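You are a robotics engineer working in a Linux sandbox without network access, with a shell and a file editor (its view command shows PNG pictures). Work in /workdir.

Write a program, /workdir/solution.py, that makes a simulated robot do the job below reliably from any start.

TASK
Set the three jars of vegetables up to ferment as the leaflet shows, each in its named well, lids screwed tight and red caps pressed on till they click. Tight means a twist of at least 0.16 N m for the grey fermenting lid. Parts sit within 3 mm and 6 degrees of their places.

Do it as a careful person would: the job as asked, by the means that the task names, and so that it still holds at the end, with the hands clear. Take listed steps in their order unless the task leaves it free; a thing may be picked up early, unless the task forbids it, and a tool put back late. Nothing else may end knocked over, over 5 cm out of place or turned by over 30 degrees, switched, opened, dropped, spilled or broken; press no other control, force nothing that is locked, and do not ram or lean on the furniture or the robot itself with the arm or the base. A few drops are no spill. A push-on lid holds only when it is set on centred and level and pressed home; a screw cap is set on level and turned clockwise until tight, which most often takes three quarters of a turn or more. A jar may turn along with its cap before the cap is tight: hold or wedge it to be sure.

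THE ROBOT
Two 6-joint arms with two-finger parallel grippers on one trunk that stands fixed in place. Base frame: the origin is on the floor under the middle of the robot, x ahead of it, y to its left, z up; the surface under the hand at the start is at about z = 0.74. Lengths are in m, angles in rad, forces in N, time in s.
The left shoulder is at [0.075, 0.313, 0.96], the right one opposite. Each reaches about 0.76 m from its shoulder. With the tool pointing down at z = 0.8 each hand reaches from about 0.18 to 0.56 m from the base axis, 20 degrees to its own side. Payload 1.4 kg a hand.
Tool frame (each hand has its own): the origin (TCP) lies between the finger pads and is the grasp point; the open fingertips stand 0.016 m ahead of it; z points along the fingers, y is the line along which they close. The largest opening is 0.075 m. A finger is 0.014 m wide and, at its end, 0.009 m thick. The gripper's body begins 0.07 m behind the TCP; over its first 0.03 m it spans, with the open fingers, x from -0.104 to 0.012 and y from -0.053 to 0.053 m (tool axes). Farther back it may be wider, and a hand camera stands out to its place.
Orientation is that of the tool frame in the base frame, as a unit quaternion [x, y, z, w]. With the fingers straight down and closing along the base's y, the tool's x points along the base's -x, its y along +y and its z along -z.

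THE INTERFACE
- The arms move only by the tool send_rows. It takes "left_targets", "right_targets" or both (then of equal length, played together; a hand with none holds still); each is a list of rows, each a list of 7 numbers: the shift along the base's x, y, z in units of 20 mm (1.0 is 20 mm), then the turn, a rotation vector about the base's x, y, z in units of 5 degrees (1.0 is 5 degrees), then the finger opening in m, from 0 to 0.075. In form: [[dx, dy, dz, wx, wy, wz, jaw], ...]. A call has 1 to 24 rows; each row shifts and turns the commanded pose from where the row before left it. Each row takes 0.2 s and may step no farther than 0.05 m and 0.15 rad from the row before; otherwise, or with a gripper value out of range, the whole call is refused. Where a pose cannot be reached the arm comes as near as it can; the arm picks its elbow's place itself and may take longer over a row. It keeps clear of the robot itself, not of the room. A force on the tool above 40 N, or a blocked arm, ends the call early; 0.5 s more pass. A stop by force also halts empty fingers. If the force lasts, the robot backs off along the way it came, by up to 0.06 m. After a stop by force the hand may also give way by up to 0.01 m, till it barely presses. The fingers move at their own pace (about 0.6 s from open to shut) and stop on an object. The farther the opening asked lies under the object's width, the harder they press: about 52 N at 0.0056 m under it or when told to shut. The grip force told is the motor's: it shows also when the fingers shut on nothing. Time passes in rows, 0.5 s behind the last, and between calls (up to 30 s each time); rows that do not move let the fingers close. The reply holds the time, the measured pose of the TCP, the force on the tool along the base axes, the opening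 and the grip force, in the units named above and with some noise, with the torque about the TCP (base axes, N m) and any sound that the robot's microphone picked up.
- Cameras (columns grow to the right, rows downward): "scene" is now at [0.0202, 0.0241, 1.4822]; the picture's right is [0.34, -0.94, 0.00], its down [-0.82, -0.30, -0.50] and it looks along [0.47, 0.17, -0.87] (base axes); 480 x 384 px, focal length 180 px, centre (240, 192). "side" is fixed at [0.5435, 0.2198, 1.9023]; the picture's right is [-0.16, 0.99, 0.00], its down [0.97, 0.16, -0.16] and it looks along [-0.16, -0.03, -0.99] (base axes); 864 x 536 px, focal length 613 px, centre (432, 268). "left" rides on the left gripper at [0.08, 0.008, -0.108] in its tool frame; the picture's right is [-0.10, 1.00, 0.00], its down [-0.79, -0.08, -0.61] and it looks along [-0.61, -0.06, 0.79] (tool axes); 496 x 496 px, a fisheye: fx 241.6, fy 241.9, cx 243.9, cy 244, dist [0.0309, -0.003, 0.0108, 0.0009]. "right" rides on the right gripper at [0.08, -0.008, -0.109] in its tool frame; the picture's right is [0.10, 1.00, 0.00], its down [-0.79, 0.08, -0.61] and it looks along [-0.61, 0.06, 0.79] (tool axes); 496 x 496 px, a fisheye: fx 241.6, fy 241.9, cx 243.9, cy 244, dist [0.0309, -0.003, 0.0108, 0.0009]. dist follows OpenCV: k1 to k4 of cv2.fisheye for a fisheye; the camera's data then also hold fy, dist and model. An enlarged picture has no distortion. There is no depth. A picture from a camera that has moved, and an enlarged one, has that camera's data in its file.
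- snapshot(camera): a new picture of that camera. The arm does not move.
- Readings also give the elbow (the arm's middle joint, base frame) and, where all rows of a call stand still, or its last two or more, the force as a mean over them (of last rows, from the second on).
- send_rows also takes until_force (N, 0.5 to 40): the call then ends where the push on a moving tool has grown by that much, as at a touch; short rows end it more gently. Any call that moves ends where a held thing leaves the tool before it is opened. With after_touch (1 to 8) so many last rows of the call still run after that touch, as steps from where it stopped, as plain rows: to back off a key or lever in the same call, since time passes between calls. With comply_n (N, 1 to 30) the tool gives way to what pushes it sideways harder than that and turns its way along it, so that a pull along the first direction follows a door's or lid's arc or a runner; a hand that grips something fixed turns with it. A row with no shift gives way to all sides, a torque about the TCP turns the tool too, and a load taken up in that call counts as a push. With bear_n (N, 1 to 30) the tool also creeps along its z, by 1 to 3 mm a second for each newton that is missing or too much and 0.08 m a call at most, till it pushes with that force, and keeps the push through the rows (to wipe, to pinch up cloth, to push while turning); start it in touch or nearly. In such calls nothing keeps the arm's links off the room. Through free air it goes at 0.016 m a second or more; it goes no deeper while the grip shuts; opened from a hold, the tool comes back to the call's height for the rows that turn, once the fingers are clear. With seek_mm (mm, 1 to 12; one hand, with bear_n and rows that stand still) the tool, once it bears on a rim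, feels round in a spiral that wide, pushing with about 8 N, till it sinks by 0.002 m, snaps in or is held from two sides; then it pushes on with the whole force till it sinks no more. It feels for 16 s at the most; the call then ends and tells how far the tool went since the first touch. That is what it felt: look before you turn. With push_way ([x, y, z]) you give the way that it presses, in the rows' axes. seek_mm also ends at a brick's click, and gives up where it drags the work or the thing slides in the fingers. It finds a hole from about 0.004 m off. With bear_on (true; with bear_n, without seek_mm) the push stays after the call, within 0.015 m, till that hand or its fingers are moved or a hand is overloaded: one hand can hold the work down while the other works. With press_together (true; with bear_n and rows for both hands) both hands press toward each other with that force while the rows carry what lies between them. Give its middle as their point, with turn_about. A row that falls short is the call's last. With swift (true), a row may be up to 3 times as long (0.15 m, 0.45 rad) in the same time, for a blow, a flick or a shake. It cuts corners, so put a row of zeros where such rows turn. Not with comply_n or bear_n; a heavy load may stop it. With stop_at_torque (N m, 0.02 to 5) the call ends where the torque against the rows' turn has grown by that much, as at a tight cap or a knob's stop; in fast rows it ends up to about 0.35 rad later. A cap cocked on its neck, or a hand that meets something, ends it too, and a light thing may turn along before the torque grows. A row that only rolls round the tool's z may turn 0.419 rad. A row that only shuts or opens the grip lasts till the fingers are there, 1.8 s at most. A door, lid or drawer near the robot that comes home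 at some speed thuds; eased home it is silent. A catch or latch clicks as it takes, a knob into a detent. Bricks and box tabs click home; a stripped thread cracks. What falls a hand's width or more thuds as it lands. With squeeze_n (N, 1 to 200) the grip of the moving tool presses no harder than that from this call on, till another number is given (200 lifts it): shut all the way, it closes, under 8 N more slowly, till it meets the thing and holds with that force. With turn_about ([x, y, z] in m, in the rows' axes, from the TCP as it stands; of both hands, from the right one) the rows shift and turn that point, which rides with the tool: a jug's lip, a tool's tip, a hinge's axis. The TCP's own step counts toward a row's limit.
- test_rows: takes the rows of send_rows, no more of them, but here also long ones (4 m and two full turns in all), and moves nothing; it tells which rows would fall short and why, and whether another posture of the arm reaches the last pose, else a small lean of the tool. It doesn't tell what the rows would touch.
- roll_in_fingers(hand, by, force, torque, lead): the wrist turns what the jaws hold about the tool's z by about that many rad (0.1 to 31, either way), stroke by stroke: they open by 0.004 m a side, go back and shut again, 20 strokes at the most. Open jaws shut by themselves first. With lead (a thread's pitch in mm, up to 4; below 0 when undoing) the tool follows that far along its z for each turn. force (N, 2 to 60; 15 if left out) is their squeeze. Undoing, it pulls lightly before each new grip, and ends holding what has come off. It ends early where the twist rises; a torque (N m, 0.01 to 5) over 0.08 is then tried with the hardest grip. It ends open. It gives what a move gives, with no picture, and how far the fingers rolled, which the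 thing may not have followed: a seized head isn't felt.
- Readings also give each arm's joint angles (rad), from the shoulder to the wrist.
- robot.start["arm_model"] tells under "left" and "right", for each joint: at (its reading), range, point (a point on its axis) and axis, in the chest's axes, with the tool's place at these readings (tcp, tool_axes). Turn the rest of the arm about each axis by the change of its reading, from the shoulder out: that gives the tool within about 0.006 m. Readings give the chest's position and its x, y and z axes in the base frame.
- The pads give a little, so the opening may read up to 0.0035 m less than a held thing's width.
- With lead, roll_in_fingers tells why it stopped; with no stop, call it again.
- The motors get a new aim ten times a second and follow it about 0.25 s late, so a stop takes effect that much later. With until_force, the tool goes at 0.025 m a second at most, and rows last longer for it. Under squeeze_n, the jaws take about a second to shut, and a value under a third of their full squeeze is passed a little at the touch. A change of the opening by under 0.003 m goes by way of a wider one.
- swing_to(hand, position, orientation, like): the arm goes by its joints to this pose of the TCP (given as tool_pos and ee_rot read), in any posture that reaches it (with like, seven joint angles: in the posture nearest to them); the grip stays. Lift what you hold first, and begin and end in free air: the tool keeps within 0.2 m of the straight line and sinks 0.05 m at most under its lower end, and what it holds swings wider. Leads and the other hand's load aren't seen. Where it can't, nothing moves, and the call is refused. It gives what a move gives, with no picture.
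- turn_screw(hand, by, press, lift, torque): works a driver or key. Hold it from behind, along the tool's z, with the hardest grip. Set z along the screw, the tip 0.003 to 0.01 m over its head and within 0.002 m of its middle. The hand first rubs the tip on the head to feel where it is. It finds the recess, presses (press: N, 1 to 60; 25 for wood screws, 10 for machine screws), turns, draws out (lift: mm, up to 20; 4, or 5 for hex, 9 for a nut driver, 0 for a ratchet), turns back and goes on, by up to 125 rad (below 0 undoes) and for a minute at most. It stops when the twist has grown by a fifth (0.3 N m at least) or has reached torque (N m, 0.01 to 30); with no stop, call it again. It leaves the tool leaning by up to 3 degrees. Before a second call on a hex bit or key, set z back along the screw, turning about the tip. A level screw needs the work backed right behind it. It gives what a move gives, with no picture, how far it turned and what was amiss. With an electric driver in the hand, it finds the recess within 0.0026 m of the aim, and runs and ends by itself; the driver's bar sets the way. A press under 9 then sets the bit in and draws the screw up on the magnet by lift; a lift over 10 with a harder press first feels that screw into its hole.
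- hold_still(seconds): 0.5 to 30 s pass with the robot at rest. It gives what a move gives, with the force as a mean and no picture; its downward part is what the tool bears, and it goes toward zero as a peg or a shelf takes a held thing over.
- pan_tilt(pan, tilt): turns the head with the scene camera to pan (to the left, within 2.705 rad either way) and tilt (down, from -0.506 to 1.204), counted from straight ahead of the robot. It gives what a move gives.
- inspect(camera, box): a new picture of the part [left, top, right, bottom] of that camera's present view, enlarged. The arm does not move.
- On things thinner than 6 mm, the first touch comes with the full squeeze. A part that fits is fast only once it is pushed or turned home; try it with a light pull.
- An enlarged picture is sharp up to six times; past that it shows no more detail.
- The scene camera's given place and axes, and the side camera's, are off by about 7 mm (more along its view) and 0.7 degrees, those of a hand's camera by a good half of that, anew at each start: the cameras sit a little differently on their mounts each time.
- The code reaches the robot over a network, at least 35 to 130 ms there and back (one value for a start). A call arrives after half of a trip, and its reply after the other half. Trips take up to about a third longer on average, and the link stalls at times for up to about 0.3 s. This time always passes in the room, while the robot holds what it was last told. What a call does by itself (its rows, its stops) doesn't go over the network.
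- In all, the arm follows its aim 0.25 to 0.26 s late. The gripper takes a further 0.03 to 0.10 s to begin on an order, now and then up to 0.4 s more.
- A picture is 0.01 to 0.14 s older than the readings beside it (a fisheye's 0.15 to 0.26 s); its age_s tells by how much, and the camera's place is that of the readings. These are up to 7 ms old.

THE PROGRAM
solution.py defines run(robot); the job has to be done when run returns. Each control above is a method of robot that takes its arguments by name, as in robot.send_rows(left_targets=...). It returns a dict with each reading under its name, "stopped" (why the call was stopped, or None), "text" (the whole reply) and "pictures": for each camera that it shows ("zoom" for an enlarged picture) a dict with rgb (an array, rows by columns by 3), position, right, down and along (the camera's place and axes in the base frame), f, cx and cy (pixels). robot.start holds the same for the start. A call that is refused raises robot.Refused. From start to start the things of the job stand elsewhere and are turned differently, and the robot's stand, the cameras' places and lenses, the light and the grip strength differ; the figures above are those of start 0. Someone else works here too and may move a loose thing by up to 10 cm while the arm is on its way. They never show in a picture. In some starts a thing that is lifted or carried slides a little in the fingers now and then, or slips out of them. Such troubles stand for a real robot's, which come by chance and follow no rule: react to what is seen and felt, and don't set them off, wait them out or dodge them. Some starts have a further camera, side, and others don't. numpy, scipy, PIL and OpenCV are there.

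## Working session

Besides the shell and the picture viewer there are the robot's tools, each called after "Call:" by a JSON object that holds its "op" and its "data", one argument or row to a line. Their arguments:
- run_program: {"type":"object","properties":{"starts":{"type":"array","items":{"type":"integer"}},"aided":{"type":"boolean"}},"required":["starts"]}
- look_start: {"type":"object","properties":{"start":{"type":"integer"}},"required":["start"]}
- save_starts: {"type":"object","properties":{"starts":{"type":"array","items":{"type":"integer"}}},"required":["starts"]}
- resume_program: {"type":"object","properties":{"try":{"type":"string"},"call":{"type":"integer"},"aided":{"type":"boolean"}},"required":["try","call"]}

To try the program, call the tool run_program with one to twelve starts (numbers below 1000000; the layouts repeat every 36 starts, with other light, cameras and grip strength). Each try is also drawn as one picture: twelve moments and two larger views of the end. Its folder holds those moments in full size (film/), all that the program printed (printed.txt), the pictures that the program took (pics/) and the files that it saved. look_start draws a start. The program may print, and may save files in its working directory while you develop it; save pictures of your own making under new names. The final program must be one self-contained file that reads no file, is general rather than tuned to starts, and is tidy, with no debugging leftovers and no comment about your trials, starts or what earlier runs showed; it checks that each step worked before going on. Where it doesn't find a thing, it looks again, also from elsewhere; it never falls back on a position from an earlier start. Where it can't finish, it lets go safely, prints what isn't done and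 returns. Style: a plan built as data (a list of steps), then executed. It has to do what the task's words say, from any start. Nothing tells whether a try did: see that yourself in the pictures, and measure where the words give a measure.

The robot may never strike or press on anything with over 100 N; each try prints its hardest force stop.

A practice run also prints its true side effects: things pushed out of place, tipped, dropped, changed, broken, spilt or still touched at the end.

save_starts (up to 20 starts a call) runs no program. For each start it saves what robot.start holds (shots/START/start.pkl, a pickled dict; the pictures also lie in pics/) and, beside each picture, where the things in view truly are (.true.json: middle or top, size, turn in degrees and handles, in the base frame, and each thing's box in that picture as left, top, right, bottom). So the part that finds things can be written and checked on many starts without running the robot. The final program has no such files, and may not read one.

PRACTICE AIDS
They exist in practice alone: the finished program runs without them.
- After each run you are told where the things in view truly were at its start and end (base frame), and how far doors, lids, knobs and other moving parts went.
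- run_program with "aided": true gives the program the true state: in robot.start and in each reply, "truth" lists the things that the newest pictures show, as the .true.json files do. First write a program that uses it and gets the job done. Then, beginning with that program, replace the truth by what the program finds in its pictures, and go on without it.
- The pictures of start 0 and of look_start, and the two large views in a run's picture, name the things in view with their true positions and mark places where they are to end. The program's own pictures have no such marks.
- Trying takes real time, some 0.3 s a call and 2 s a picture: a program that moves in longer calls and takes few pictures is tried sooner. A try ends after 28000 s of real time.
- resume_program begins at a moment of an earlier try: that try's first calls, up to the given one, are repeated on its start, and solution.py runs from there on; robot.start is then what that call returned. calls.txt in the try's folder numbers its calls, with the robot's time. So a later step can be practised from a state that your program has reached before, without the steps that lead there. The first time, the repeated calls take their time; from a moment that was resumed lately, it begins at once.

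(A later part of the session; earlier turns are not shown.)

View /workdir/runs/044_start441/film.png

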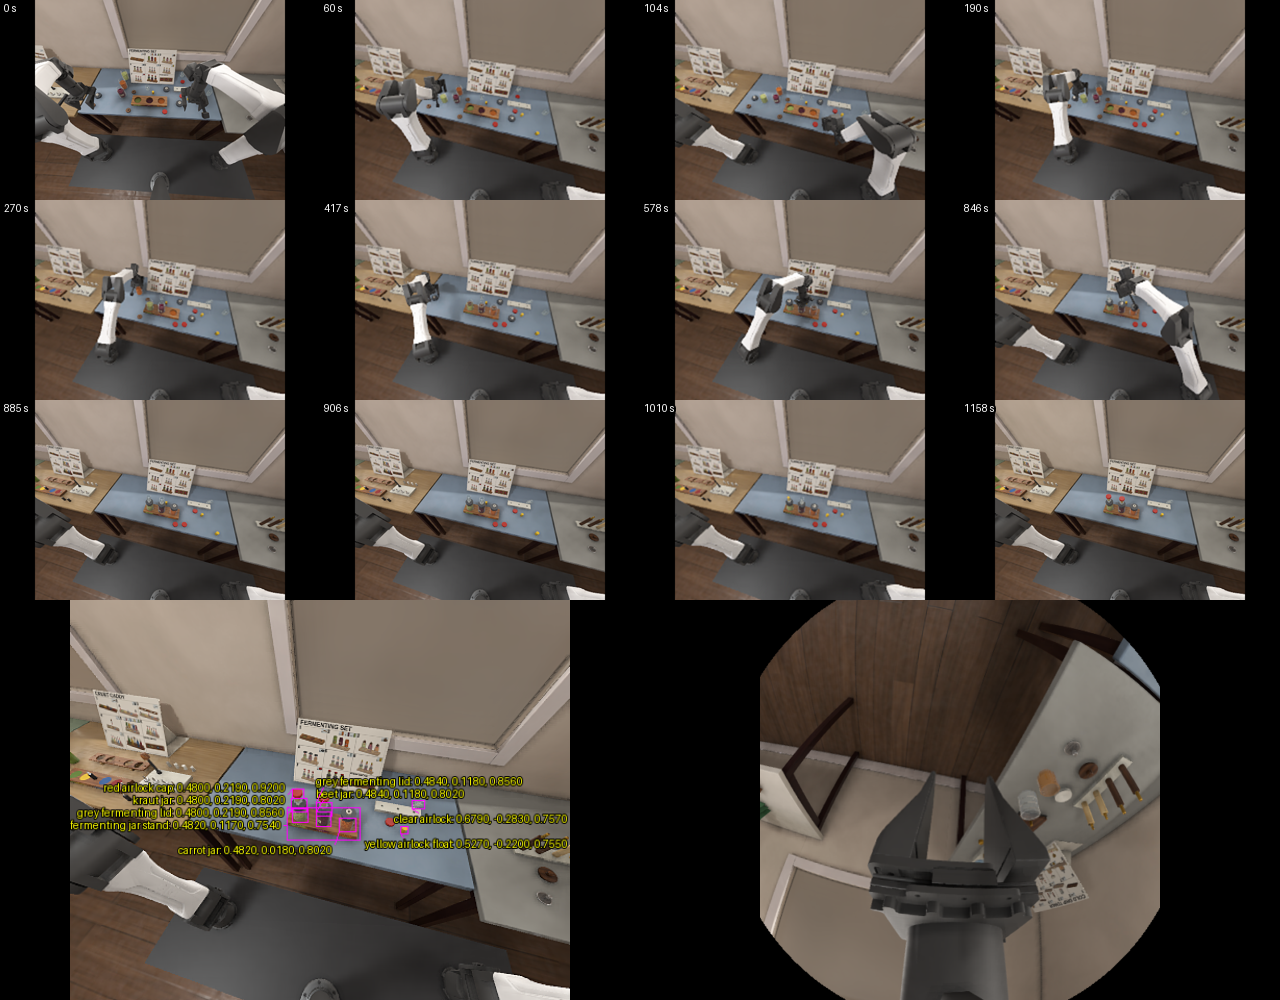

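```bash
cd /workdir/dev && sed -n 1,60p ../runs/044_start441/log.txt | cut -c1-220; ls ../runs/044_start441/pics | head -30; cat z1.py; cat harness.py
```

```text
STEP look round  try 0 call 0 cpu 0 wall 0
  drv 1 l n16 at[101.3 622.3 1021.5] miss[1.3 2.3 1.5] F[-0.5 -3.3 -1.6] Tz -0.06 w 74.8  
  drv 2 r n22 at[97.1 -617.9 1020.2] miss[-2.9 2.1 0.2] F[1.1 -0.1 -1.5] Tz -0.00 w 75.0  
  look 6  
  FOUND leaflet [700.1 118.0 872.5] lean 0 [-0.0 0.0 1.0] share 0.68 None
  FOUND stand [482.7 120.4 754.0] lean 0 [-0.0 -0.0 1.0] share 0.97 None
  FOUND rack [633.6 -192.8 748.5] lean 0 [-0.0 0.0 1.0] share 0.92 None
  look 13 rac:0.95 
  look 13 lea:0.94 sta:0.89 rac:0.82 wel:0.99 wel:1.00 wel:1.00 
  look 13 sta:0.99 
  look 13 lea:1.00 rac:0.99 
  look 13 lea:0.97[-2.5 0.6 2.9] sta:0.99 rac:0.93 wel:1.00 
  look 13 lea:0.98 
  FOUND jar [749.0 391.5 792.5] lean 0 [0.0 -0.0 1.0] share 0.70 None
  FOUND jar [536.5 368.7 792.4] lean 0 [-0.0 0.0 1.0] share 0.88 None
  FOUND jar [632.9 378.3 792.5] lean 0 [-0.0 0.0 1.0] share 0.85 None
  FOUND cap [560.9 -163.8 746.0] lean 0 [0.0 -0.0 1.0] share 1.00 None
  FOUND cap [738.0 -182.5 746.0] lean 0 [0.0 -0.0 1.0] share 1.00 None
  FOUND cap [394.5 -15.6 746.0] lean 0 [0.0 0.0 1.0] share 0.96 None
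  FOUND float [531.4 -219.4 755.0] lean 0 [-0.0 0.0 1.0] share 1.00 None
  FOUND float [396.5 -327.6 755.0] lean 0 [-0.0 0.0 1.0] share 0.99 None
  FOUND float [578.0 97.6 755.0] lean 0 [-0.0 0.0 1.0] share 0.99 None
  FOUND weight [388.5 283.1 754.6] lean 0 [0.0 -0.0 1.0] share 0.83 None
  FOUND weight [416.1 594.1 754.6] lean 0 [-0.0 -0.0 1.0] share 0.83 None
  FOUND weight [579.4 277.6 754.6] lean 0 [0.0 -0.0 1.0] share 0.81 None
  FOUND lid [515.2 588.4 753.8] lean 0 [0.0 0.0 1.0] share 0.99 None
  FOUND lid [628.2 -23.6 753.8] lean 0 [0.0 -0.0 1.0] share 0.95 None
  FOUND lid [479.3 -138.9 753.9] lean 0 [0.0 -0.0 1.0] share 0.95 None
  FOUND airlock [582.9 -397.9 774.0] lean 0 [-0.0 0.0 1.0] share 0.81 None
  FOUND airlock [607.6 149.8 774.0] lean 0 [0.0 -0.0 1.0] share 0.79 None
  FOUND airlock [801.5 -179.3 774.0] lean 0 [0.0 -0.0 1.0] share 0.76 None
  SURVEY missing []
STEP make room  try 0 call 13 cpu 6 wall 18
PICK jar left at[748.9 391.9 792.5] cost 1.90 tilt 58 short 0.005 place ('[510.0 480.0 740.0]', '[0.0 0.0 1.0]')
  drv 14 l n21 at[437.2 139.3 947.9] miss[1.5 0.5 0.7] F[-0.2 -0.5 0.4] Tz 0.03 w 74.8  
  look 16 sta:0.89[-0.8 1.3 -3.0] wei:0.76 cap:0.97 flo:0.99 wei:0.84 lid:0.84 lid:0.72 wel:0.99 wel:1.00 wel:0.99 jar:0.86 jar:0.75 air:0.61 
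  drv 17 l n22 at[712.1 382.0 974.4] miss[-3.5 -1.2 -0.4] F[-5.8 0.1 -1.4] Tz -0.05 w 74.8  
  look 18 jar:0.58[-8.2 16.2 4.8] 
  drv 19 l n7 at[732.0 384.5 875.3] miss[-1.3 -0.2 0.4] F[-0.3 -0.2 2.0] Tz -0.01 w 74.8  
  look 20 jar:0.65 
  look 21 jar:0.79[-0.5 0.2 -0.3] 
  drv 22 l n7 at[733.7 385.3 823.2] miss[0.2 -0.2 -2.6] F[-5.0 0.0 1.2] Tz -0.02 w 74.8  
  look 23 jar:0.49[-0.3 -0.3 0.3] 
  grip 24 (0.0,) -> 57.5 f 52.8 moved[0.4 -0.5 -0.7]
  drv 25 l n4 at[730.1 384.5 837.4] miss[-4.4 -0.9 -10.8] F[-0.8 0.4 -3.4] Tz -0.01 w 57.5  
  drv 27 l n35 at[495.4 473.9 838.6] miss[-2.5 -1.2 -4.6] F[-0.5 0.1 -1.0] Tz 0.04 w 57.4  
  look 28 lid:0.87 wei:0.93 jar:0.55 jar:0.51 
  look 29 jar:0.59[0.0 -0.3 0.1] 
  look 31 jar:0.60[0.0 -0.2 0.0] 
  drv 32 l n5 at[496.7 475.0 826.9] miss[-1.3 -0.2 -0.2] F[-0.7 -0.8 -1.8] Tz 0.02 w 57.4  
  drv 33 l n2 at[498.9 474.9 823.3] miss[1.5 -0.4 1.1] F[-2.4 -0.5 -0.4] Tz 0.02 w 57.4 p0  foot 740.1 true []
  grip 34 (0.075,) -> 75.0 f 0.0 moved[5.0 2.1 5.8]
  drv 35 l n9 at[512.2 477.6 891.2] miss[7.9 0.2 11.6] F[-0.1 -0.4 -2.1] Tz 0.00 w 75.0  
  look 36 jar:0.86[-2.2 -0.4 0.6] 
PICK cap right at[735.2 -184.2 746.0] cost 1.28 tilt 50 short 0.0 place ('[405.0 -90.0 740.0]', '[0.0 0.0 1.0]')
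  drv 38 l n32 at[113.3 614.3 1015.8] miss[0.1 4.7 2.6] F[-0.1 -1.5 -1.7] Tz -0.01 w 75.0  
  drv 40 r n29 at[437.2 -13.0 948.2] miss[-4.6 1.0 -3.7] F[-1.2 -0.1 -0.7] Tz -0.01 w 75.0  
  look 42 sta:0.86 cap:0.93 lid:0.86 flo:0.99 cap:0.99 lid:0.80 flo:0.96 wei:0.79 cap:0.99 wel:0.99 wel:1.00 wel:0.95 air:0.52 
  drv 43 r n15 at[710.1 -190.9 897.3] miss[2.9 -1.5 1.7] F[-4.7 -1.3 -0.5] Tz -0.04 w 60.9  
  look 44 cap:0.99[2.4 0.6 -2.1] air:0.62 
000_left.json
000_left.png
000_right.json
000_right.png
000_scene.json
000_scene.png
000_side.json
000_side.png
006_scene.json
006_scene.png
007_zoom.json
007_zoom.png
008_zoom.json
008_zoom.png
009_zoom.json
009_zoom.png
010_zoom.json
010_zoom.png
011_zoom.json
011_zoom.png
012_zoom.json
012_zoom.png
013_zoom.json
013_zoom.png
014_zoom.json
014_zoom.png
017_zoom.json
017_zoom.png
018_left.json
018_left.png
from rp import *
import sys
out=sys.argv[1];fs=[];lab=[];C={}
for a in sys.argv[4:]:
    r,s,ns=a.split(':');run=f'{r}_start{s}'
    if run not in C: C[run]=picfiles(run)
    for n in ns.split(','):
        ov=n.endswith('o');n=int(n.rstrip('o'));fs.append(rundir(run)+f'/ov/{n:04d}.jpg' if ov else C[run][min(C[run],key=lambda k:abs(k-n))]);lab.append(f'{s}:{n}')
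montage(fs,out,int(sys.argv[2]),float(sys.argv[3]),lab)


# ======================= dev harness
import os,sys,time,traceback,pickle
np.set_printoptions(precision=4,suppress=True,linewidth=170)
LOG=sys.stdout;DATA=None;T0=time.time();WRITE_OV=True
def log(*a): LOG.write(' '.join(map(str,a))+'\n')
def f1(v,k=1e3): return '['+' '.join('%.1f'%(x*k) for x in np.ravel(v))+']'
def canvas(v,scale=1,gamma=1): return cv2.resize((255*(v.image[:,:,::-1]/255)**gamma).astype(np.uint8),None,fx=scale,fy=scale,interpolation=cv2.INTER_CUBIC)
def dots(im,px,scale=1,col=(0,255,0),r=.8):
    for x,y in (px+.5)*scale-.5:
        if abs(x)<5000 and abs(y)<5000: cv2.circle(im,(int(x*16),int(y*16)),int(16*r),col,-1,cv2.LINE_AA,4)
    return im
class Counter:
    def __init__(s,robot,n=0): s.robot=robot;s.start=robot.start;s.Refused=robot.Refused;s.n=n;s.truth={};s.last=None
    def __getattr__(s,n):
        if n.startswith('__'): raise AttributeError(n)
        def f(**k):
            r=getattr(s.robot,n)(**k);s.n+=1;s.last=r
            if r.get('truth') and r.get('pictures'): s.truth=r['truth']
            if DATA:
                d=dict(r);d['pictures']={c:{a:b for a,b in p.items() if a!='rgb'} for c,p in r.get('pictures',{}).items()}
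                pickle.dump((s.n,n,k,d),DATA);DATA.flush()
            for line in r.get('text','').split('\n'):
                if any(w in line.lower() for w in('sound','click','thud','crack','heard','stopped','short','reach','left the')): log('   TEXT',s.n,line[:300])
            return r
        return f
OWN={}
class Pick(pickle.Pickler):
    def persistent_id(s,o):
        if isinstance(o,Counter): return 'robot'
        if isinstance(o,type) and o.__module__==Counter.__module__ and o.__name__ in globals(): return 'cls '+o.__name__
    def reducer_override(s,o):
        if isinstance(o,View): return (object.__new__,(View,),{k:v for k,v in o.__dict__.items() if k in('focal','centre','fisheye','told','size')})
        if type(o).__module__==Counter.__module__ and isinstance(o,Exception): return (type(o),(str(o),))
        return NotImplemented
def dump(o,f): Pick(open(f,'wb')).dump(o)
def undump(f,robot):
    u=pickle.Unpickler(open(f,'rb'));u.persistent_load=lambda i:robot if i=='robot' else globals()[i[4:]];return u.load()
def overlay(S,look,scale=1,only=None):
    im=canvas(look.view,scale,.8);m=cv2.resize(look.view.open,None,fx=scale,fy=scale)<128;im[m]=im[m]*.75;P=S.placed()
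    for t,F in P:
        if (only and t not in only) or t.kind in('rack','leaflet') and only: continue
        r=S.visible_outline(look,t.shape,F,[e for e in P if e[0] is not t])[0]
        if len(r): dots(im,look.view.project(look.local(carry(F,r[::2,:3]))),scale,r=.6)
    return im
def wrap(cls,name):
    def deco(f):
        old=getattr(cls,name);setattr(cls,name,lambda s,*a,**k:f(old,s,*a,**k))
    return deco
NOTE=[]
@wrap(Sight,'absorb')
def _(old,s,look,seen,slopes,fit,*a):
    NOTE.append(fit);return old(s,look,seen,slopes,fit,*a)
def true_of(s,t):
    c=[x for x in (s.robot.truth or []) if x['name'].split()[-1]==t.kind and norm(np.array(x['centre'])-t.middle)<.03]
    return min(c,key=lambda x:norm(np.array(x['centre'])-t.middle)) if c else None
@wrap(Sight,'observe')
def _(old,s,look,things):
    out=[];m=s.measure
    def meas(look,t,placed):
        NOTE.clear();v=m(look,t,placed)
        if v is not None:
            e=f'{t.kind[:3]}:'+('MISS' if not v else '%.2f'%NOTE[-1].share)
            if v and (len(things)<5 or norm(NOTE[-1].twist[:3])>.003): e+=f1(t.frame[:3,:3]@NOTE[-1].twist[:3])
            out.append(e)
        elif len(things)<5: out.append(f'{t.kind[:3]}:none')
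        return v
    s.measure=meas
    try: v=old(s,look,things)
    finally: del s.measure
    tr=''
    if len(things)<5:
        for t in things:
            x=t.is_known() and true_of(s,t)
            if x: tr+=f" {t.kind[:3]}{'*' if t.in_hand() else ''}-true{f1(t.middle-x['centre'])} lean {lean(t.frame)/DEG:.1f}/{x['tilt']}"
    log(f'  look {s.robot.n}',' '.join(out),tr)
    if WRITE_OV: cv2.imwrite(f'ov/{s.robot.n:04d}.jpg',overlay(s,look,1,things if len(things)<5 else None))
    return v
@wrap(Sight,'lose')
def _(old,s,t):
    if t.known: log('  LOSE',t.kind,f1(t.middle))
    return old(s,t)
@wrap(Sight,'adopt')
def _(old,s,look,t):
    old(s,look,t);x=true_of(s,t);log('  FOUND',t.kind,f1(t.middle),'lean %.0f'%(lean(t.frame)/DEG),f1(t.frame[:3,2],1),'share %.2f'%NOTE[-1].share,x and f1(t.middle-x['centre']))
@wrap(Sight,'survey')
def _(old,s):
    old(s);log('  SURVEY missing',[t.kind for t in s.things if not t.known])
@wrap(Arm,'drive')
def _(old,s,path,free=True,press=0.):
    try: old(s,path,free,press)
    finally:
        T=chain(s.side,np.array([path[-1],s.joints]))[2];r=s.reply;h=''
        if s.held and not free:
            x=tru_(s.robot,s.held);h=f' foot {s.held.frame[2,3]*1e3:.1f} true {x}'
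            if s.held.kind=='lid': h+=' jar %s'%(tru_(s.robot,s.held,'jar',.08),)
        log(f"  drv {s.robot.n} {s.side[0]} n{len(path)} at{f1(s.frame[:3,3])} miss{f1((T[1]-T[0])[:3,3])} F{f1(r[s.side+'_wrist_force'],1)} Tz {s.felt()[1][2]:.2f} w {s.opening*1e3:.1f}",'' if free else f'p{np.max(press):.0f}',h)
def tru_(robot,thing,kind=None,d=.03):
    c=[x for x in (robot.last or {}).get('truth') or [] if x['name'].split()[-1]==(kind or thing.kind) and norm(np.array(x['centre'])-thing.middle)<d]
    c.sort(key=lambda x:norm(np.array(x['centre'])-thing.middle))
    return c and ' '.join('%.0f'%v for v in (*np.array(c[0]['centre'])*1e3,c[0]['yaw'],c[0]['tilt']))
@wrap(Arm,'grip')
def _(old,s,*a,**k):
    p=s.frame;r=old(s,*a,**k);log(f"  grip {s.robot.n} {a} -> {s.opening*1e3:.1f} f {s.reply[s.side+'_finger_force']} moved{f1((s.frame-p)[:3,3])}");return r
@wrap(Worker,'pick')
def _(old,s,m):
    z=m.grasp[:3,2];log(f'PICK {m.thing.kind} {m.arm.side} at{f1(m.thing.middle)} cost {m.cost:.2f} tilt {np.arccos(-z[2])/DEG:.0f} short {m.part.short} place {m.place is not None and (f1(m.place[:3,3]),f1(m.place[:3,2],1))}');return old(s,m)
@wrap(Worker,'attempt')
def _(old,s,step):
    if DATA: dump((s,PLAN),f'ck_{s.robot.n:04d}.pkl')
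    log(f"STEP {step} {'(recover)' if s.trouble else ''} try {step.tries} call {s.robot.n} cpu {time.process_time():.0f} wall {time.time()-T0:.0f}")
    return old(s,step)
for _n in('fit','recover','look_round','make_room'):
    @wrap(Worker,_n)
    def _(old,s,*a):
        try: return old(s,*a)
        except Exception as e:
            log('TROUBLE',repr(e),'at',[f'{f.name}:{f.lineno}' for f in traceback.extract_tb(e.__traceback__) if f.name not in('_','<lambda>')])
            if not isinstance(e,Trouble): log(traceback.format_exc())
            raise
def report(W):
    S=W.sight
    for v in VEGETABLES:
        o=[]
        for k in PARTS:
            t=W.sitting(k,v)
            if t:
                x,b=true_of(S,t),true_of(S,t.parent);r=inverse(t.parent.frame)@t.frame
                o.append(f"{k} est{f1(r[:3,3]-PARTS[k].seat*UP)}"+(f" true{f1(np.array(x['centre'])-b['centre'])} t{x['tilt']}" if x and b else ''))
        log('END',v,' | '.join(o))
def run(robot):
    global LOG,DATA,PLAN
    LOG=open('log.txt','w',buffering=1);DATA=open('replies.pkl','wb');os.makedirs('ov',exist_ok=True)
    d=dict(robot.start);pickle.dump(d,open('start.pkl','wb'))
    import builtins;globals()['print']=lambda *a,**k:log('PRINT',*a)
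    PLAN,worker=make_plan(),Worker(Counter(robot))
    PLAN=PLAN_FILTER(PLAN)
    try:
        HOOK(worker)
        while step:=worker.next_step(PLAN):
            worker.attempt(step)
            if time.time()-T0>WALL_LIMIT: log('WALL LIMIT');break
        worker.finish()
    except BaseException: log(traceback.format_exc());builtins.print('CRASH')
    dump((worker,PLAN),f'ck_{worker.robot.n:04d}.pkl');report(worker)
    undone=[str(step) for step in PLAN if step.kind and not worker.is_done(step)]
    log('UNDONE',undone,'calls',worker.robot.n,f'cpu {time.process_time():.0f} wall {time.time()-T0:.0f}');builtins.print('undone',len(undone))
PLAN_FILTER=lambda p:p
HOOK=lambda w:None
WALL_LIMIT=6000
@wrap(Worker,'hand_over')
def _(old,s,m):
    log('HANDOVER',m.thing.kind);r=old(s,m);log('HANDED');return r
@wrap(Planner,'meeting')
def _(old,s,a,b):
    fr,gr=old(s,a,b);log('  MEET',f1(fr[:3,3]),f1(fr[:3,2],1),'taker',f1(tilt_and_heading(gr),1/DEG),'giver',f1(tilt_and_heading(inverse(a.held.frame)@a.frame),1/DEG));return fr,gr
@wrap(Sight,'rests_otherwise')
def _(old,s,side,t):
    o=[];m=s.fit_resting
    def fr(look,t,F,others):
        f=m(look,t,F,others);o.append((len(f.points)*(f.share-.25)*norm(look.local(F[:3,3]))/.2,lean(F)/DEG,f.share));return f
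    s.fit_resting=fr
    try: r=old(s,side,t)
    finally: del s.fit_resting
    best={}
    for e in sorted(o[1:]): best[round(e[1])]=e
    x=true_of(s,t);log(f'  RESTS {s.robot.n}',t.kind,r,'now %.0f@%.0f/%.2f'%o[0],'|',' '.join('%.0f@%.0f/%.2f'%e for e in best.values()),'true tilt',x and x['tilt']);return r
@wrap(Worker,'drag')
def _(old,s,m):
    z=m.grasp[:3,2];log(f'DRAG {m.thing.kind} {m.arm.side} at{f1(m.thing.middle)} cost {m.cost:.2f} way {f1((m.place-m.thing.frame)[:3,3])}');r=old(s,m);log('DRAGGED to',f1(m.thing.middle));return r
```

```bash
cd /workdir/dev && sed -n 60,150p ../runs/044_start441/log.txt | cut -c1-240; grep -n "airlock" ../runs/044_start441/log.txt | cut -c1-200 | sed -n 1,60p
```

```text
  look 44 cap:0.99[2.4 0.6 -2.1] air:0.62 
  drv 45 r n6 at[729.5 -185.2 797.4] miss[1.9 1.0 1.9] F[-6.4 -0.6 0.8] Tz -0.02 w 60.9  
  look 46 cap:0.96 air:0.72 
  look 47 cap:0.77[-0.9 -0.2 0.4] 
  drv 48 r n1 at[728.0 -186.7 793.8] miss[0.7 -0.6 -1.8] F[6.9 1.3 -1.3] Tz 0.01 w 60.9  
  drv 49 r n5 at[725.9 -185.5 758.0] miss[-1.3 0.5 0.4] F[-1.0 -0.2 1.7] Tz 0.05 w 60.9  
  look 50 cap:0.73[-0.8 -0.2 1.0] 
  grip 51 (0.0,) -> 39.6 f 53.4 moved[0.2 -0.0 0.3]
  drv 52 r n4 at[730.0 -185.6 785.3] miss[2.9 0.0 2.5] F[5.9 1.1 -1.5] Tz -0.01 w 39.6  
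  drv 54 r n35 at[394.3 -94.5 778.1] miss[-3.3 -0.4 -0.2] F[-0.2 -0.5 1.3] Tz -0.01 w 39.6  
  look 55 sta:0.63[-5.9 -3.0 2.0] cap:0.89 cap:0.77[4.8 1.6 1.2] lid:0.74[3.8 4.1 -1.8] flo:0.93 cap:0.80 wei:0.67[2.9 0.8 -0.6] wel:0.87 wel:0.80 
  look 56 cap:0.76[-1.0 -0.8 0.4] 
  drv 57 r n6 at[399.7 -93.4 761.9] miss[1.2 0.5 0.2] F[-1.5 -0.2 1.3] Tz 0.00 w 39.6  
  drv 58 r n2 at[403.0 -92.9 758.0] miss[3.3 0.4 1.3] F[-1.5 -1.2 2.0] Tz -0.03 w 39.6 p0  foot 740.3 true []
  grip 59 (0.06080000000000001,) -> 60.4 f 0.1 moved[-0.9 -0.5 -0.8]
  drv 60 r n8 at[404.6 -93.7 799.8] miss[2.5 -0.4 2.5] F[-0.1 -0.2 -2.4] Tz 0.01 w 60.4  
  look 61 cap:0.80[-0.1 0.5 0.7] 
PICK airlock right at[798.7 -181.6 774.0] cost 3.83 tilt 69 short 0.006 place ('[450.0 330.0 740.0]', '[0.0 0.0 1.0]')
  drv 63 r n30 at[783.1 -185.4 852.2] miss[0.6 -1.5 0.3] F[-6.8 -0.2 -0.2] Tz 0.00 w 53.7  
  look 64 air:0.70[-1.5 -2.9 -0.0] 
  look 65 air:0.77[0.3 0.1 -0.3] 
  drv 66 r n6 at[781.0 -184.6 810.5] miss[-1.7 -0.2 -2.6] F[-6.4 0.1 1.5] Tz -0.03 w 53.7  
  look 67 air:0.62[0.8 0.1 0.3] 
  drv 68 r n1 at[784.3 -182.3 813.6] miss[1.6 2.0 2.6] F[-3.1 0.8 0.6] Tz -0.01 w 53.7  
  drv 69 r n1 at[781.6 -184.5 808.7] miss[-1.2 -0.2 -2.4] F[5.6 0.9 -0.6] Tz -0.01 w 53.7  
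  drv 70 r n1 at[783.2 -183.6 811.7] miss[0.5 0.6 0.6] F[-3.0 -0.5 0.9] Tz 0.02 w 53.7  
  grip 71 (0.0,) -> 0.0 f 37.1 moved[0.2 -0.9 0.3]
TROUBLE Hindered('the fingers shut to 0.0000 m on the airlock') at ['make_room:2301', 'relocate:2199', 'pick:2171', 'take_up:2208']
PRINT make room: the fingers shut to 0.0000 m on the airlock
STEP make room (recover) try 1 call 71 cpu 27 wall 171
  drv 72 r n6 at[783.6 -184.9 855.7] miss[0.2 -0.3 -1.3] F[-0.4 0.1 -1.3] Tz 0.01 w 0.0  
  drv 74 r n40 at[97.3 -619.1 1023.2] miss[-0.6 0.8 1.2] F[0.3 -2.3 -0.1] Tz -0.03 w 0.0  
  look 76 lea:1.00[-0.1 -0.3 0.6] sta:0.97[-0.0 -0.0 0.0] rac:0.89[0.0 -0.2 0.0] 
  look 82 rac:0.95 cap:1.00 cap:1.00 flo:1.00 flo:1.00 lid:0.90 lid:0.94 air:0.84 
  look 82 lea:0.97 sta:0.92 rac:0.87 wel:0.99 wel:1.00 wel:1.00 jar:0.87 jar:0.79 cap:0.97 cap:0.97 flo:0.99 wei:0.83 wei:0.80 lid:0.90 air:0.80 
  look 82 sta:0.94 jar:0.76 jar:0.88 jar:0.79 wei:0.84 wei:0.81 wei:0.80 lid:0.93 
  look 82 lea:1.00 rac:0.99 cap:1.00 flo:1.00 lid:0.98 air:MISS air:0.82 
  look 82 lea:0.84 sta:0.99 rac:1.00 wel:1.00 flo:0.97 wei:0.88 lid:0.94 air:0.78 
  look 82 lea:1.00 jar:0.76 jar:0.88 jar:0.85 wei:0.83 lid:1.00 
  LOSE airlock [799.3 -182.3 774.0]
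  SURVEY missing ['airlock']
  drv 84 r n29 at[621.9 -150.7 883.2] miss[1.1 -0.2 1.8] F[0.4 0.4 1.4] Tz -0.01 w 75.0  
  look 85 cap:0.99 lid:0.93 flo:0.95 air:0.63 
  drv 90 r n13 at[641.3 -341.6 899.8] miss[-1.9 -1.9 -3.9] F[2.1 -1.1 0.4] Tz -0.00 w 75.0  
  look 91 air:0.75[-0.9 -2.8 1.0] 
  FOUND airlock [681.7 -285.3 757.1] lean 90 [0.5 -0.9 0.0] share 0.56 None
STEP make room  try 1 call 93 cpu 42 wall 236
STEP jar for the kraut  try 0 call 93 cpu 48 wall 245
PICK jar left at[509.4 479.7 792.6] cost 0.02 tilt 15 short 0.0 place False
  drv 95 r n28 at[98.9 -620.9 1022.2] miss[0.0 -1.7 3.1] F[0.1 -0.7 -0.1] Tz 0.03 w 75.0  
  drv 96 l n21 at[508.8 479.1 878.2] miss[2.1 0.5 -1.6] F[-3.0 -1.0 0.2] Tz 0.02 w 75.0  
  look 97 wei:0.83 lid:0.91 wei:0.72 jar:0.75 jar:0.87 jar:0.67 
  look 98 jar:0.86[-0.1 -0.2 0.3] 
  drv 99 l n10 at[506.7 480.3 815.0] miss[0.0 1.7 0.6] F[-3.4 -1.1 0.8] Tz 0.05 w 75.0  
  look 100 jar:0.87[0.3 0.2 0.6] 
  drv 101 l n1 at[507.0 478.2 813.1] miss[0.3 -0.5 0.3] F[-4.0 -0.2 -0.2] Tz 0.01 w 75.0  
  grip 102 (0.0,) -> 57.2 f 52.8 moved[0.0 0.4 -0.0]
  drv 103 l n5 at[503.8 478.0 834.1] miss[-3.3 -0.5 -4.1] F[0.6 -0.1 -3.4] Tz 0.03 w 57.2  
  drv 105 l n24 at[476.6 218.7 865.4] miss[-0.5 2.6 -0.1] F[-1.2 0.1 -2.9] Tz -0.01 w 57.2  
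  look 106 sta:0.87 wei:0.76 wei:0.92 cap:0.97 cap:1.00 lid:0.84 lid:0.92 cap:1.00 jar:0.77 wel:0.86 wel:1.00 jar:0.90 wel:0.99 jar:0.80 air:0.64 
  look 107 wel:0.85[0.2 0.2 -0.1] jar:0.85[-0.5 -0.1 0.2] 
  drv 108 l n5 at[477.2 214.2 846.6] miss[-0.6 -2.2 1.3] F[-0.8 0.6 -1.5] Tz 0.01 w 57.2  
  look 109 wel:0.91[-0.1 0.0 0.1] jar:0.84[-0.2 -0.0 -0.0] 
  drv 110 l n1 at[477.4 215.6 846.3] miss[-1.1 -1.0 1.1] F[-1.8 -0.5 -1.4] Tz 0.06 w 57.2  
  drv 111 l n1 at[477.5 216.3 845.6] miss[-1.0 -0.1 0.4] F[0.4 -0.9 -1.9] Tz 0.02 w 57.2  
  drv 112 l n3 at[480.3 216.5 832.8] miss[0.5 0.4 -1.4] F[-3.8 0.6 -2.8] Tz 0.03 w 57.2 p0  foot 759.1 true []
  drv 113 l n8 at[478.1 217.5 825.0] miss[0.3 1.3 1.4] F[1.0 -1.0 0.2] Tz 0.02 w 57.2 p0  foot 751.3 true []
  drv 114 l n3 at[478.7 218.5 824.5] miss[0.6 1.1 -0.4] F[1.8 -0.8 -1.1] Tz 0.02 w 57.2 p2  foot 750.9 true []
  drv 115 l n3 at[478.5 217.8 823.8] miss[0.4 0.3 -1.2] F[-3.1 0.7 2.5] Tz 0.02 w 57.2 p4  foot 750.1 true []
  drv 116 l n1 at[480.4 218.4 824.6] miss[1.9 0.7 0.9] F[-0.6 -0.9 -1.4] Tz 0.04 w 57.2 p0  foot 751.0 true []
  look 117 wel:0.78[0.1 1.7 0.0] jar:0.78[0.2 0.0 -0.1] 
  grip 118 (0.0723,) -> 72.2 f 0.1 moved[0.2 -0.1 -0.2]
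  drv 119 l n11 at[482.4 217.2 902.1] miss[2.0 0.0 0.4] F[0.5 -0.1 -1.5] Tz 0.01 w 72.2  
  look 120 wel:0.74[-0.8 -0.8 0.1] jar:0.85[0.1 0.3 1.0] 
STEP jar for the beet  try 0 call 120 cpu 53 wall 313
PICK jar left at[534.4 366.6 792.5] cost 0.02 tilt 15 short 0.0 place False
  drv 121 l n12 at[530.2 367.9 880.2] miss[-1.2 1.8 0.2] F[-3.5 -0.2 0.8] Tz -0.03 w 72.2  
  look 122 sta:0.77 wei:0.84 lid:0.95 flo:0.84 jar:0.75 jar:0.74 wel:0.73 jar:0.78 air:0.73 
  look 123 jar:0.80[-0.2 -0.0 1.5] 
  drv 124 l n1 at[532.5 365.8 880.9] miss[1.2 -0.3 1.1] F[-4.2 -1.7 -0.9] Tz 0.01 w 72.2  
  drv 125 l n10 at[532.3 367.1 814.4] miss[0.9 1.2 -0.2] F[0.1 -0.4 0.8] Tz -0.04 w 72.2  
  look 126 jar:0.77[-0.1 0.1 0.5] 
  drv 127 l n1 at[531.0 364.8 812.3] miss[-0.4 -1.2 -0.7] F[1.8 0.2 -0.3] Tz 0.04 w 72.2  
  drv 128 l n1 at[532.2 367.0 813.1] miss[0.8 1.0 0.2] F[-2.6 0.5 0.5] Tz 0.02 w 72.2  
  grip 129 (0.0,) -> 57.8 f 53.0 moved[0.5 -0.2 0.3]
  drv 130 l n5 at[532.5 365.4 834.9] miss[-0.2 -1.4 -3.6] F[0.4 0.7 -3.5] Tz -0.00 w 57.8  
  drv 131 l n22 at[479.4 118.4 865.5] miss[-0.8 1.9 0.2] F[-3.4 1.3 -2.7] Tz 0.00 w 57.8  
  look 132 sta:0.74 cap:0.93 wei:0.83 cap:0.99 lid:0.89 cap:1.00 flo:0.96 jar:0.62 jar:0.83 wel:0.86 wel:0.79 wel:0.99 
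  look 133 wel:0.93[0.0 0.5 -0.1] jar:0.86[0.0 0.0 0.2] 
  drv 134 l n5 at[480.1 116.1 844.7] miss[0.0 -0.6 0.4] F[1.0 -0.9 -1.9] Tz 0.07 w 57.8  
  look 135 wel:0.96[-0.9 -0.8 0.1] jar:0.85[0.0 0.0 -0.0] 
29:  FOUND airlock [582.9 -397.9 774.0] lean 0 [-0.0 0.0 1.0] share 0.81 None
30:  FOUND airlock [607.6 149.8 774.0] lean 0 [0.0 -0.0 1.0] share 0.79 None
31:  FOUND airlock [801.5 -179.3 774.0] lean 0 [0.0 -0.0 1.0] share 0.76 None
77:PICK airlock right at[798.7 -181.6 774.0] cost 3.83 tilt 69 short 0.006 place ('[450.0 330.0 740.0]', '[0.0 0.0 1.0]')
87:TROUBLE Hindered('the fingers shut to 0.0000 m on the airlock') at ['make_room:2301', 'relocate:2199', 'pick:2171', 'take_up:2208']
88:PRINT make room: the fingers shut to 0.0000 m on the airlock
99:  LOSE airlock [799.3 -182.3 774.0]
100:  SURVEY missing ['airlock']
105:  FOUND airlock [681.7 -285.3 757.1] lean 90 [0.5 -0.9 0.0] share 0.56 None
453:STEP airlock for the kraut  try 0 call 436 cpu 112 wall 1025
454:PICK airlock left at[606.2 146.5 773.7] cost 0.43 tilt 25 short 0.0 place False
480:STEP airlock for the beet  try 0 call 462 cpu 117 wall 1093
481:PICK airlock right at[581.1 -401.8 774.0] cost 2.75 tilt 40 short 0.0 place False
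508:STEP airlock for the carrot  try 0 call 489 cpu 122 wall 1180
509:TROUBLE Trouble('no airlock is within reach') at ['fit:2430', 'fetch:2425']
510:PRINT airlock for the carrot: no airlock is within reach
511:STEP airlock for the carrot (recover) try 1 call 489 cpu 123 wall 1181
522:STEP airlock for the carrot  try 1 call 500 cpu 127 wall 1208
523:TROUBLE Trouble('no airlock is within reach') at ['fit:2430', 'fetch:2425']
524:PRINT airlock for the carrot: no airlock is within reach
525:STEP airlock for the carrot (recover) try 2 call 500 cpu 127 wall 1208
534:STEP airlock for the carrot  try 2 call 508 cpu 131 wall 1224
535:TROUBLE Trouble('no airlock is within reach') at ['fit:2430', 'fetch:2425']
536:PRINT airlock for the carrot: no airlock is within reach
537:STEP airlock for the carrot (recover) try 3 call 508 cpu 132 wall 1225
546:STEP airlock for the carrot  try 3 call 516 cpu 136 wall 1240
547:TROUBLE Trouble('no airlock is within reach') at ['fit:2430', 'fetch:2425']
548:PRINT airlock for the carrot: no airlock is within reach
549:STEP airlock for the carrot (recover) try 4 call 516 cpu 136 wall 1241
558:STEP airlock for the carrot  try 4 call 524 cpu 140 wall 1258
559:TROUBLE Trouble('no airlock is within reach') at ['fit:2430', 'fetch:2425']
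560:PRINT airlock for the carrot: no airlock is within reach
561:STEP airlock for the carrot (recover) try 5 call 524 cpu 141 wall 1259
570:STEP airlock for the carrot  try 5 call 532 cpu 145 wall 1277
571:TROUBLE Trouble('no airlock is within reach') at ['fit:2430', 'fetch:2425']
572:PRINT airlock for the carrot: no airlock is within reach
573:STEP airlock for the carrot (recover) try 6 call 532 cpu 146 wall 1277
582:STEP airlock for the carrot  try 6 call 540 cpu 150 wall 1297
583:TROUBLE Trouble('no airlock is within reach') at ['fit:2430', 'fetch:2425']
584:PRINT airlock for the carrot: no airlock is within reach
585:STEP airlock for the carrot (recover) try 7 call 540 cpu 150 wall 1297
594:STEP airlock for the carrot  try 7 call 548 cpu 154 wall 1314
595:TROUBLE Trouble('no airlock is within reach') at ['fit:2430', 'fetch:2425']
596:PRINT airlock for the carrot: no airlock is within reach
766:END kraut jar est[-1.2 1.5 0.7] | weight est[-0.7 0.2 -0.4] | lid est[-0.2 -0.0 -0.3] | airlock est[-0.2 0.1 -0.3] | float est[-0.5 1.4 1.4] | cap est[0.1 0.1 0.0]
767:END beet jar est[1.8 0.7 0.7] | weight est[-0.4 0.2 0.1] | lid est[-0.2 0.0 -0.1] | airlock est[-0.1 -0.2 -0.3] | float est[-0.7 -0.1 0.2] | cap est[-0.0 -0.0 0.0]
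769:UNDONE ['airlock for the carrot', 'float for the carrot', 'cap for the carrot'] calls 712 cpu 197 wall 1733
```

```bash
cd /workdir/dev && python z1.py /tmp/a.png 3 0.8 044:441:64,65,67,67o,85,91; grep -l "short 0.006" ../runs/0[34]*/log.txt | head -50; grep -h "short 0.006" -A12 ../runs/0[34]*/log.txt | grep -E "PICK|grip" | cut -c1-150 | head -60
```

```text
../runs/038_start117/log.txt
../runs/038_start153/log.txt
../runs/038_start81/log.txt
../runs/038_start9/log.txt
../runs/039_start369/log.txt
../runs/040_start405/log.txt
../runs/044_start441/log.txt
PICK airlock right at[797.1 -180.4 773.9] cost 3.94 tilt 69 short 0.006 place ('[453.2 317.9 740.0]', '[0.0 0.0 1.0]')
  grip 73 (0.0,) -> 31.7 f 53.0 moved[-0.2 -0.6 0.2]
PICK airlock right at[787.1 -191.6 774.0] cost 2.00 tilt 66 short 0.006 place ('[460.0 310.0 740.0]', '[0.0 0.0 1.0]')
PICK airlock right at[794.0 -187.3 774.0] cost 3.88 tilt 68 short 0.006 place ('[446.6 321.4 740.0]', '[0.0 0.0 1.0]')
  grip 70 (0.0,) -> 31.7 f 52.9 moved[-0.3 -0.6 0.6]
PICK airlock right at[801.5 -187.8 774.0] cost 4.06 tilt 69 short 0.006 place ('[480.0 305.0 740.0]', '[0.0 0.0 1.0]')
  grip 76 (0.0,) -> 32.4 f 53.6 moved[-1.7 -0.2 -4.1]
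PICK airlock right at[798.6 -180.1 774.1] cost 4.02 tilt 68 short 0.006 place ('[540.0 -90.0 740.0]', '[0.0 0.0 1.0]')
  grip 98 (0.0,) -> 32.6 f 53.2 moved[0.1 0.0 0.1]
PICK airlock right at[787.7 -186.6 774.0] cost 2.10 tilt 66 short 0.006 place ('[410.0 -85.0 740.0]', '[0.0 0.0 1.0]')
PICK airlock right at[798.7 -181.6 774.0] cost 3.83 tilt 69 short 0.006 place ('[450.0 330.0 740.0]', '[0.0 0.0 1.0]')
  grip 71 (0.0,) -> 0.0 f 37.1 moved[0.2 -0.9 0.3]
```

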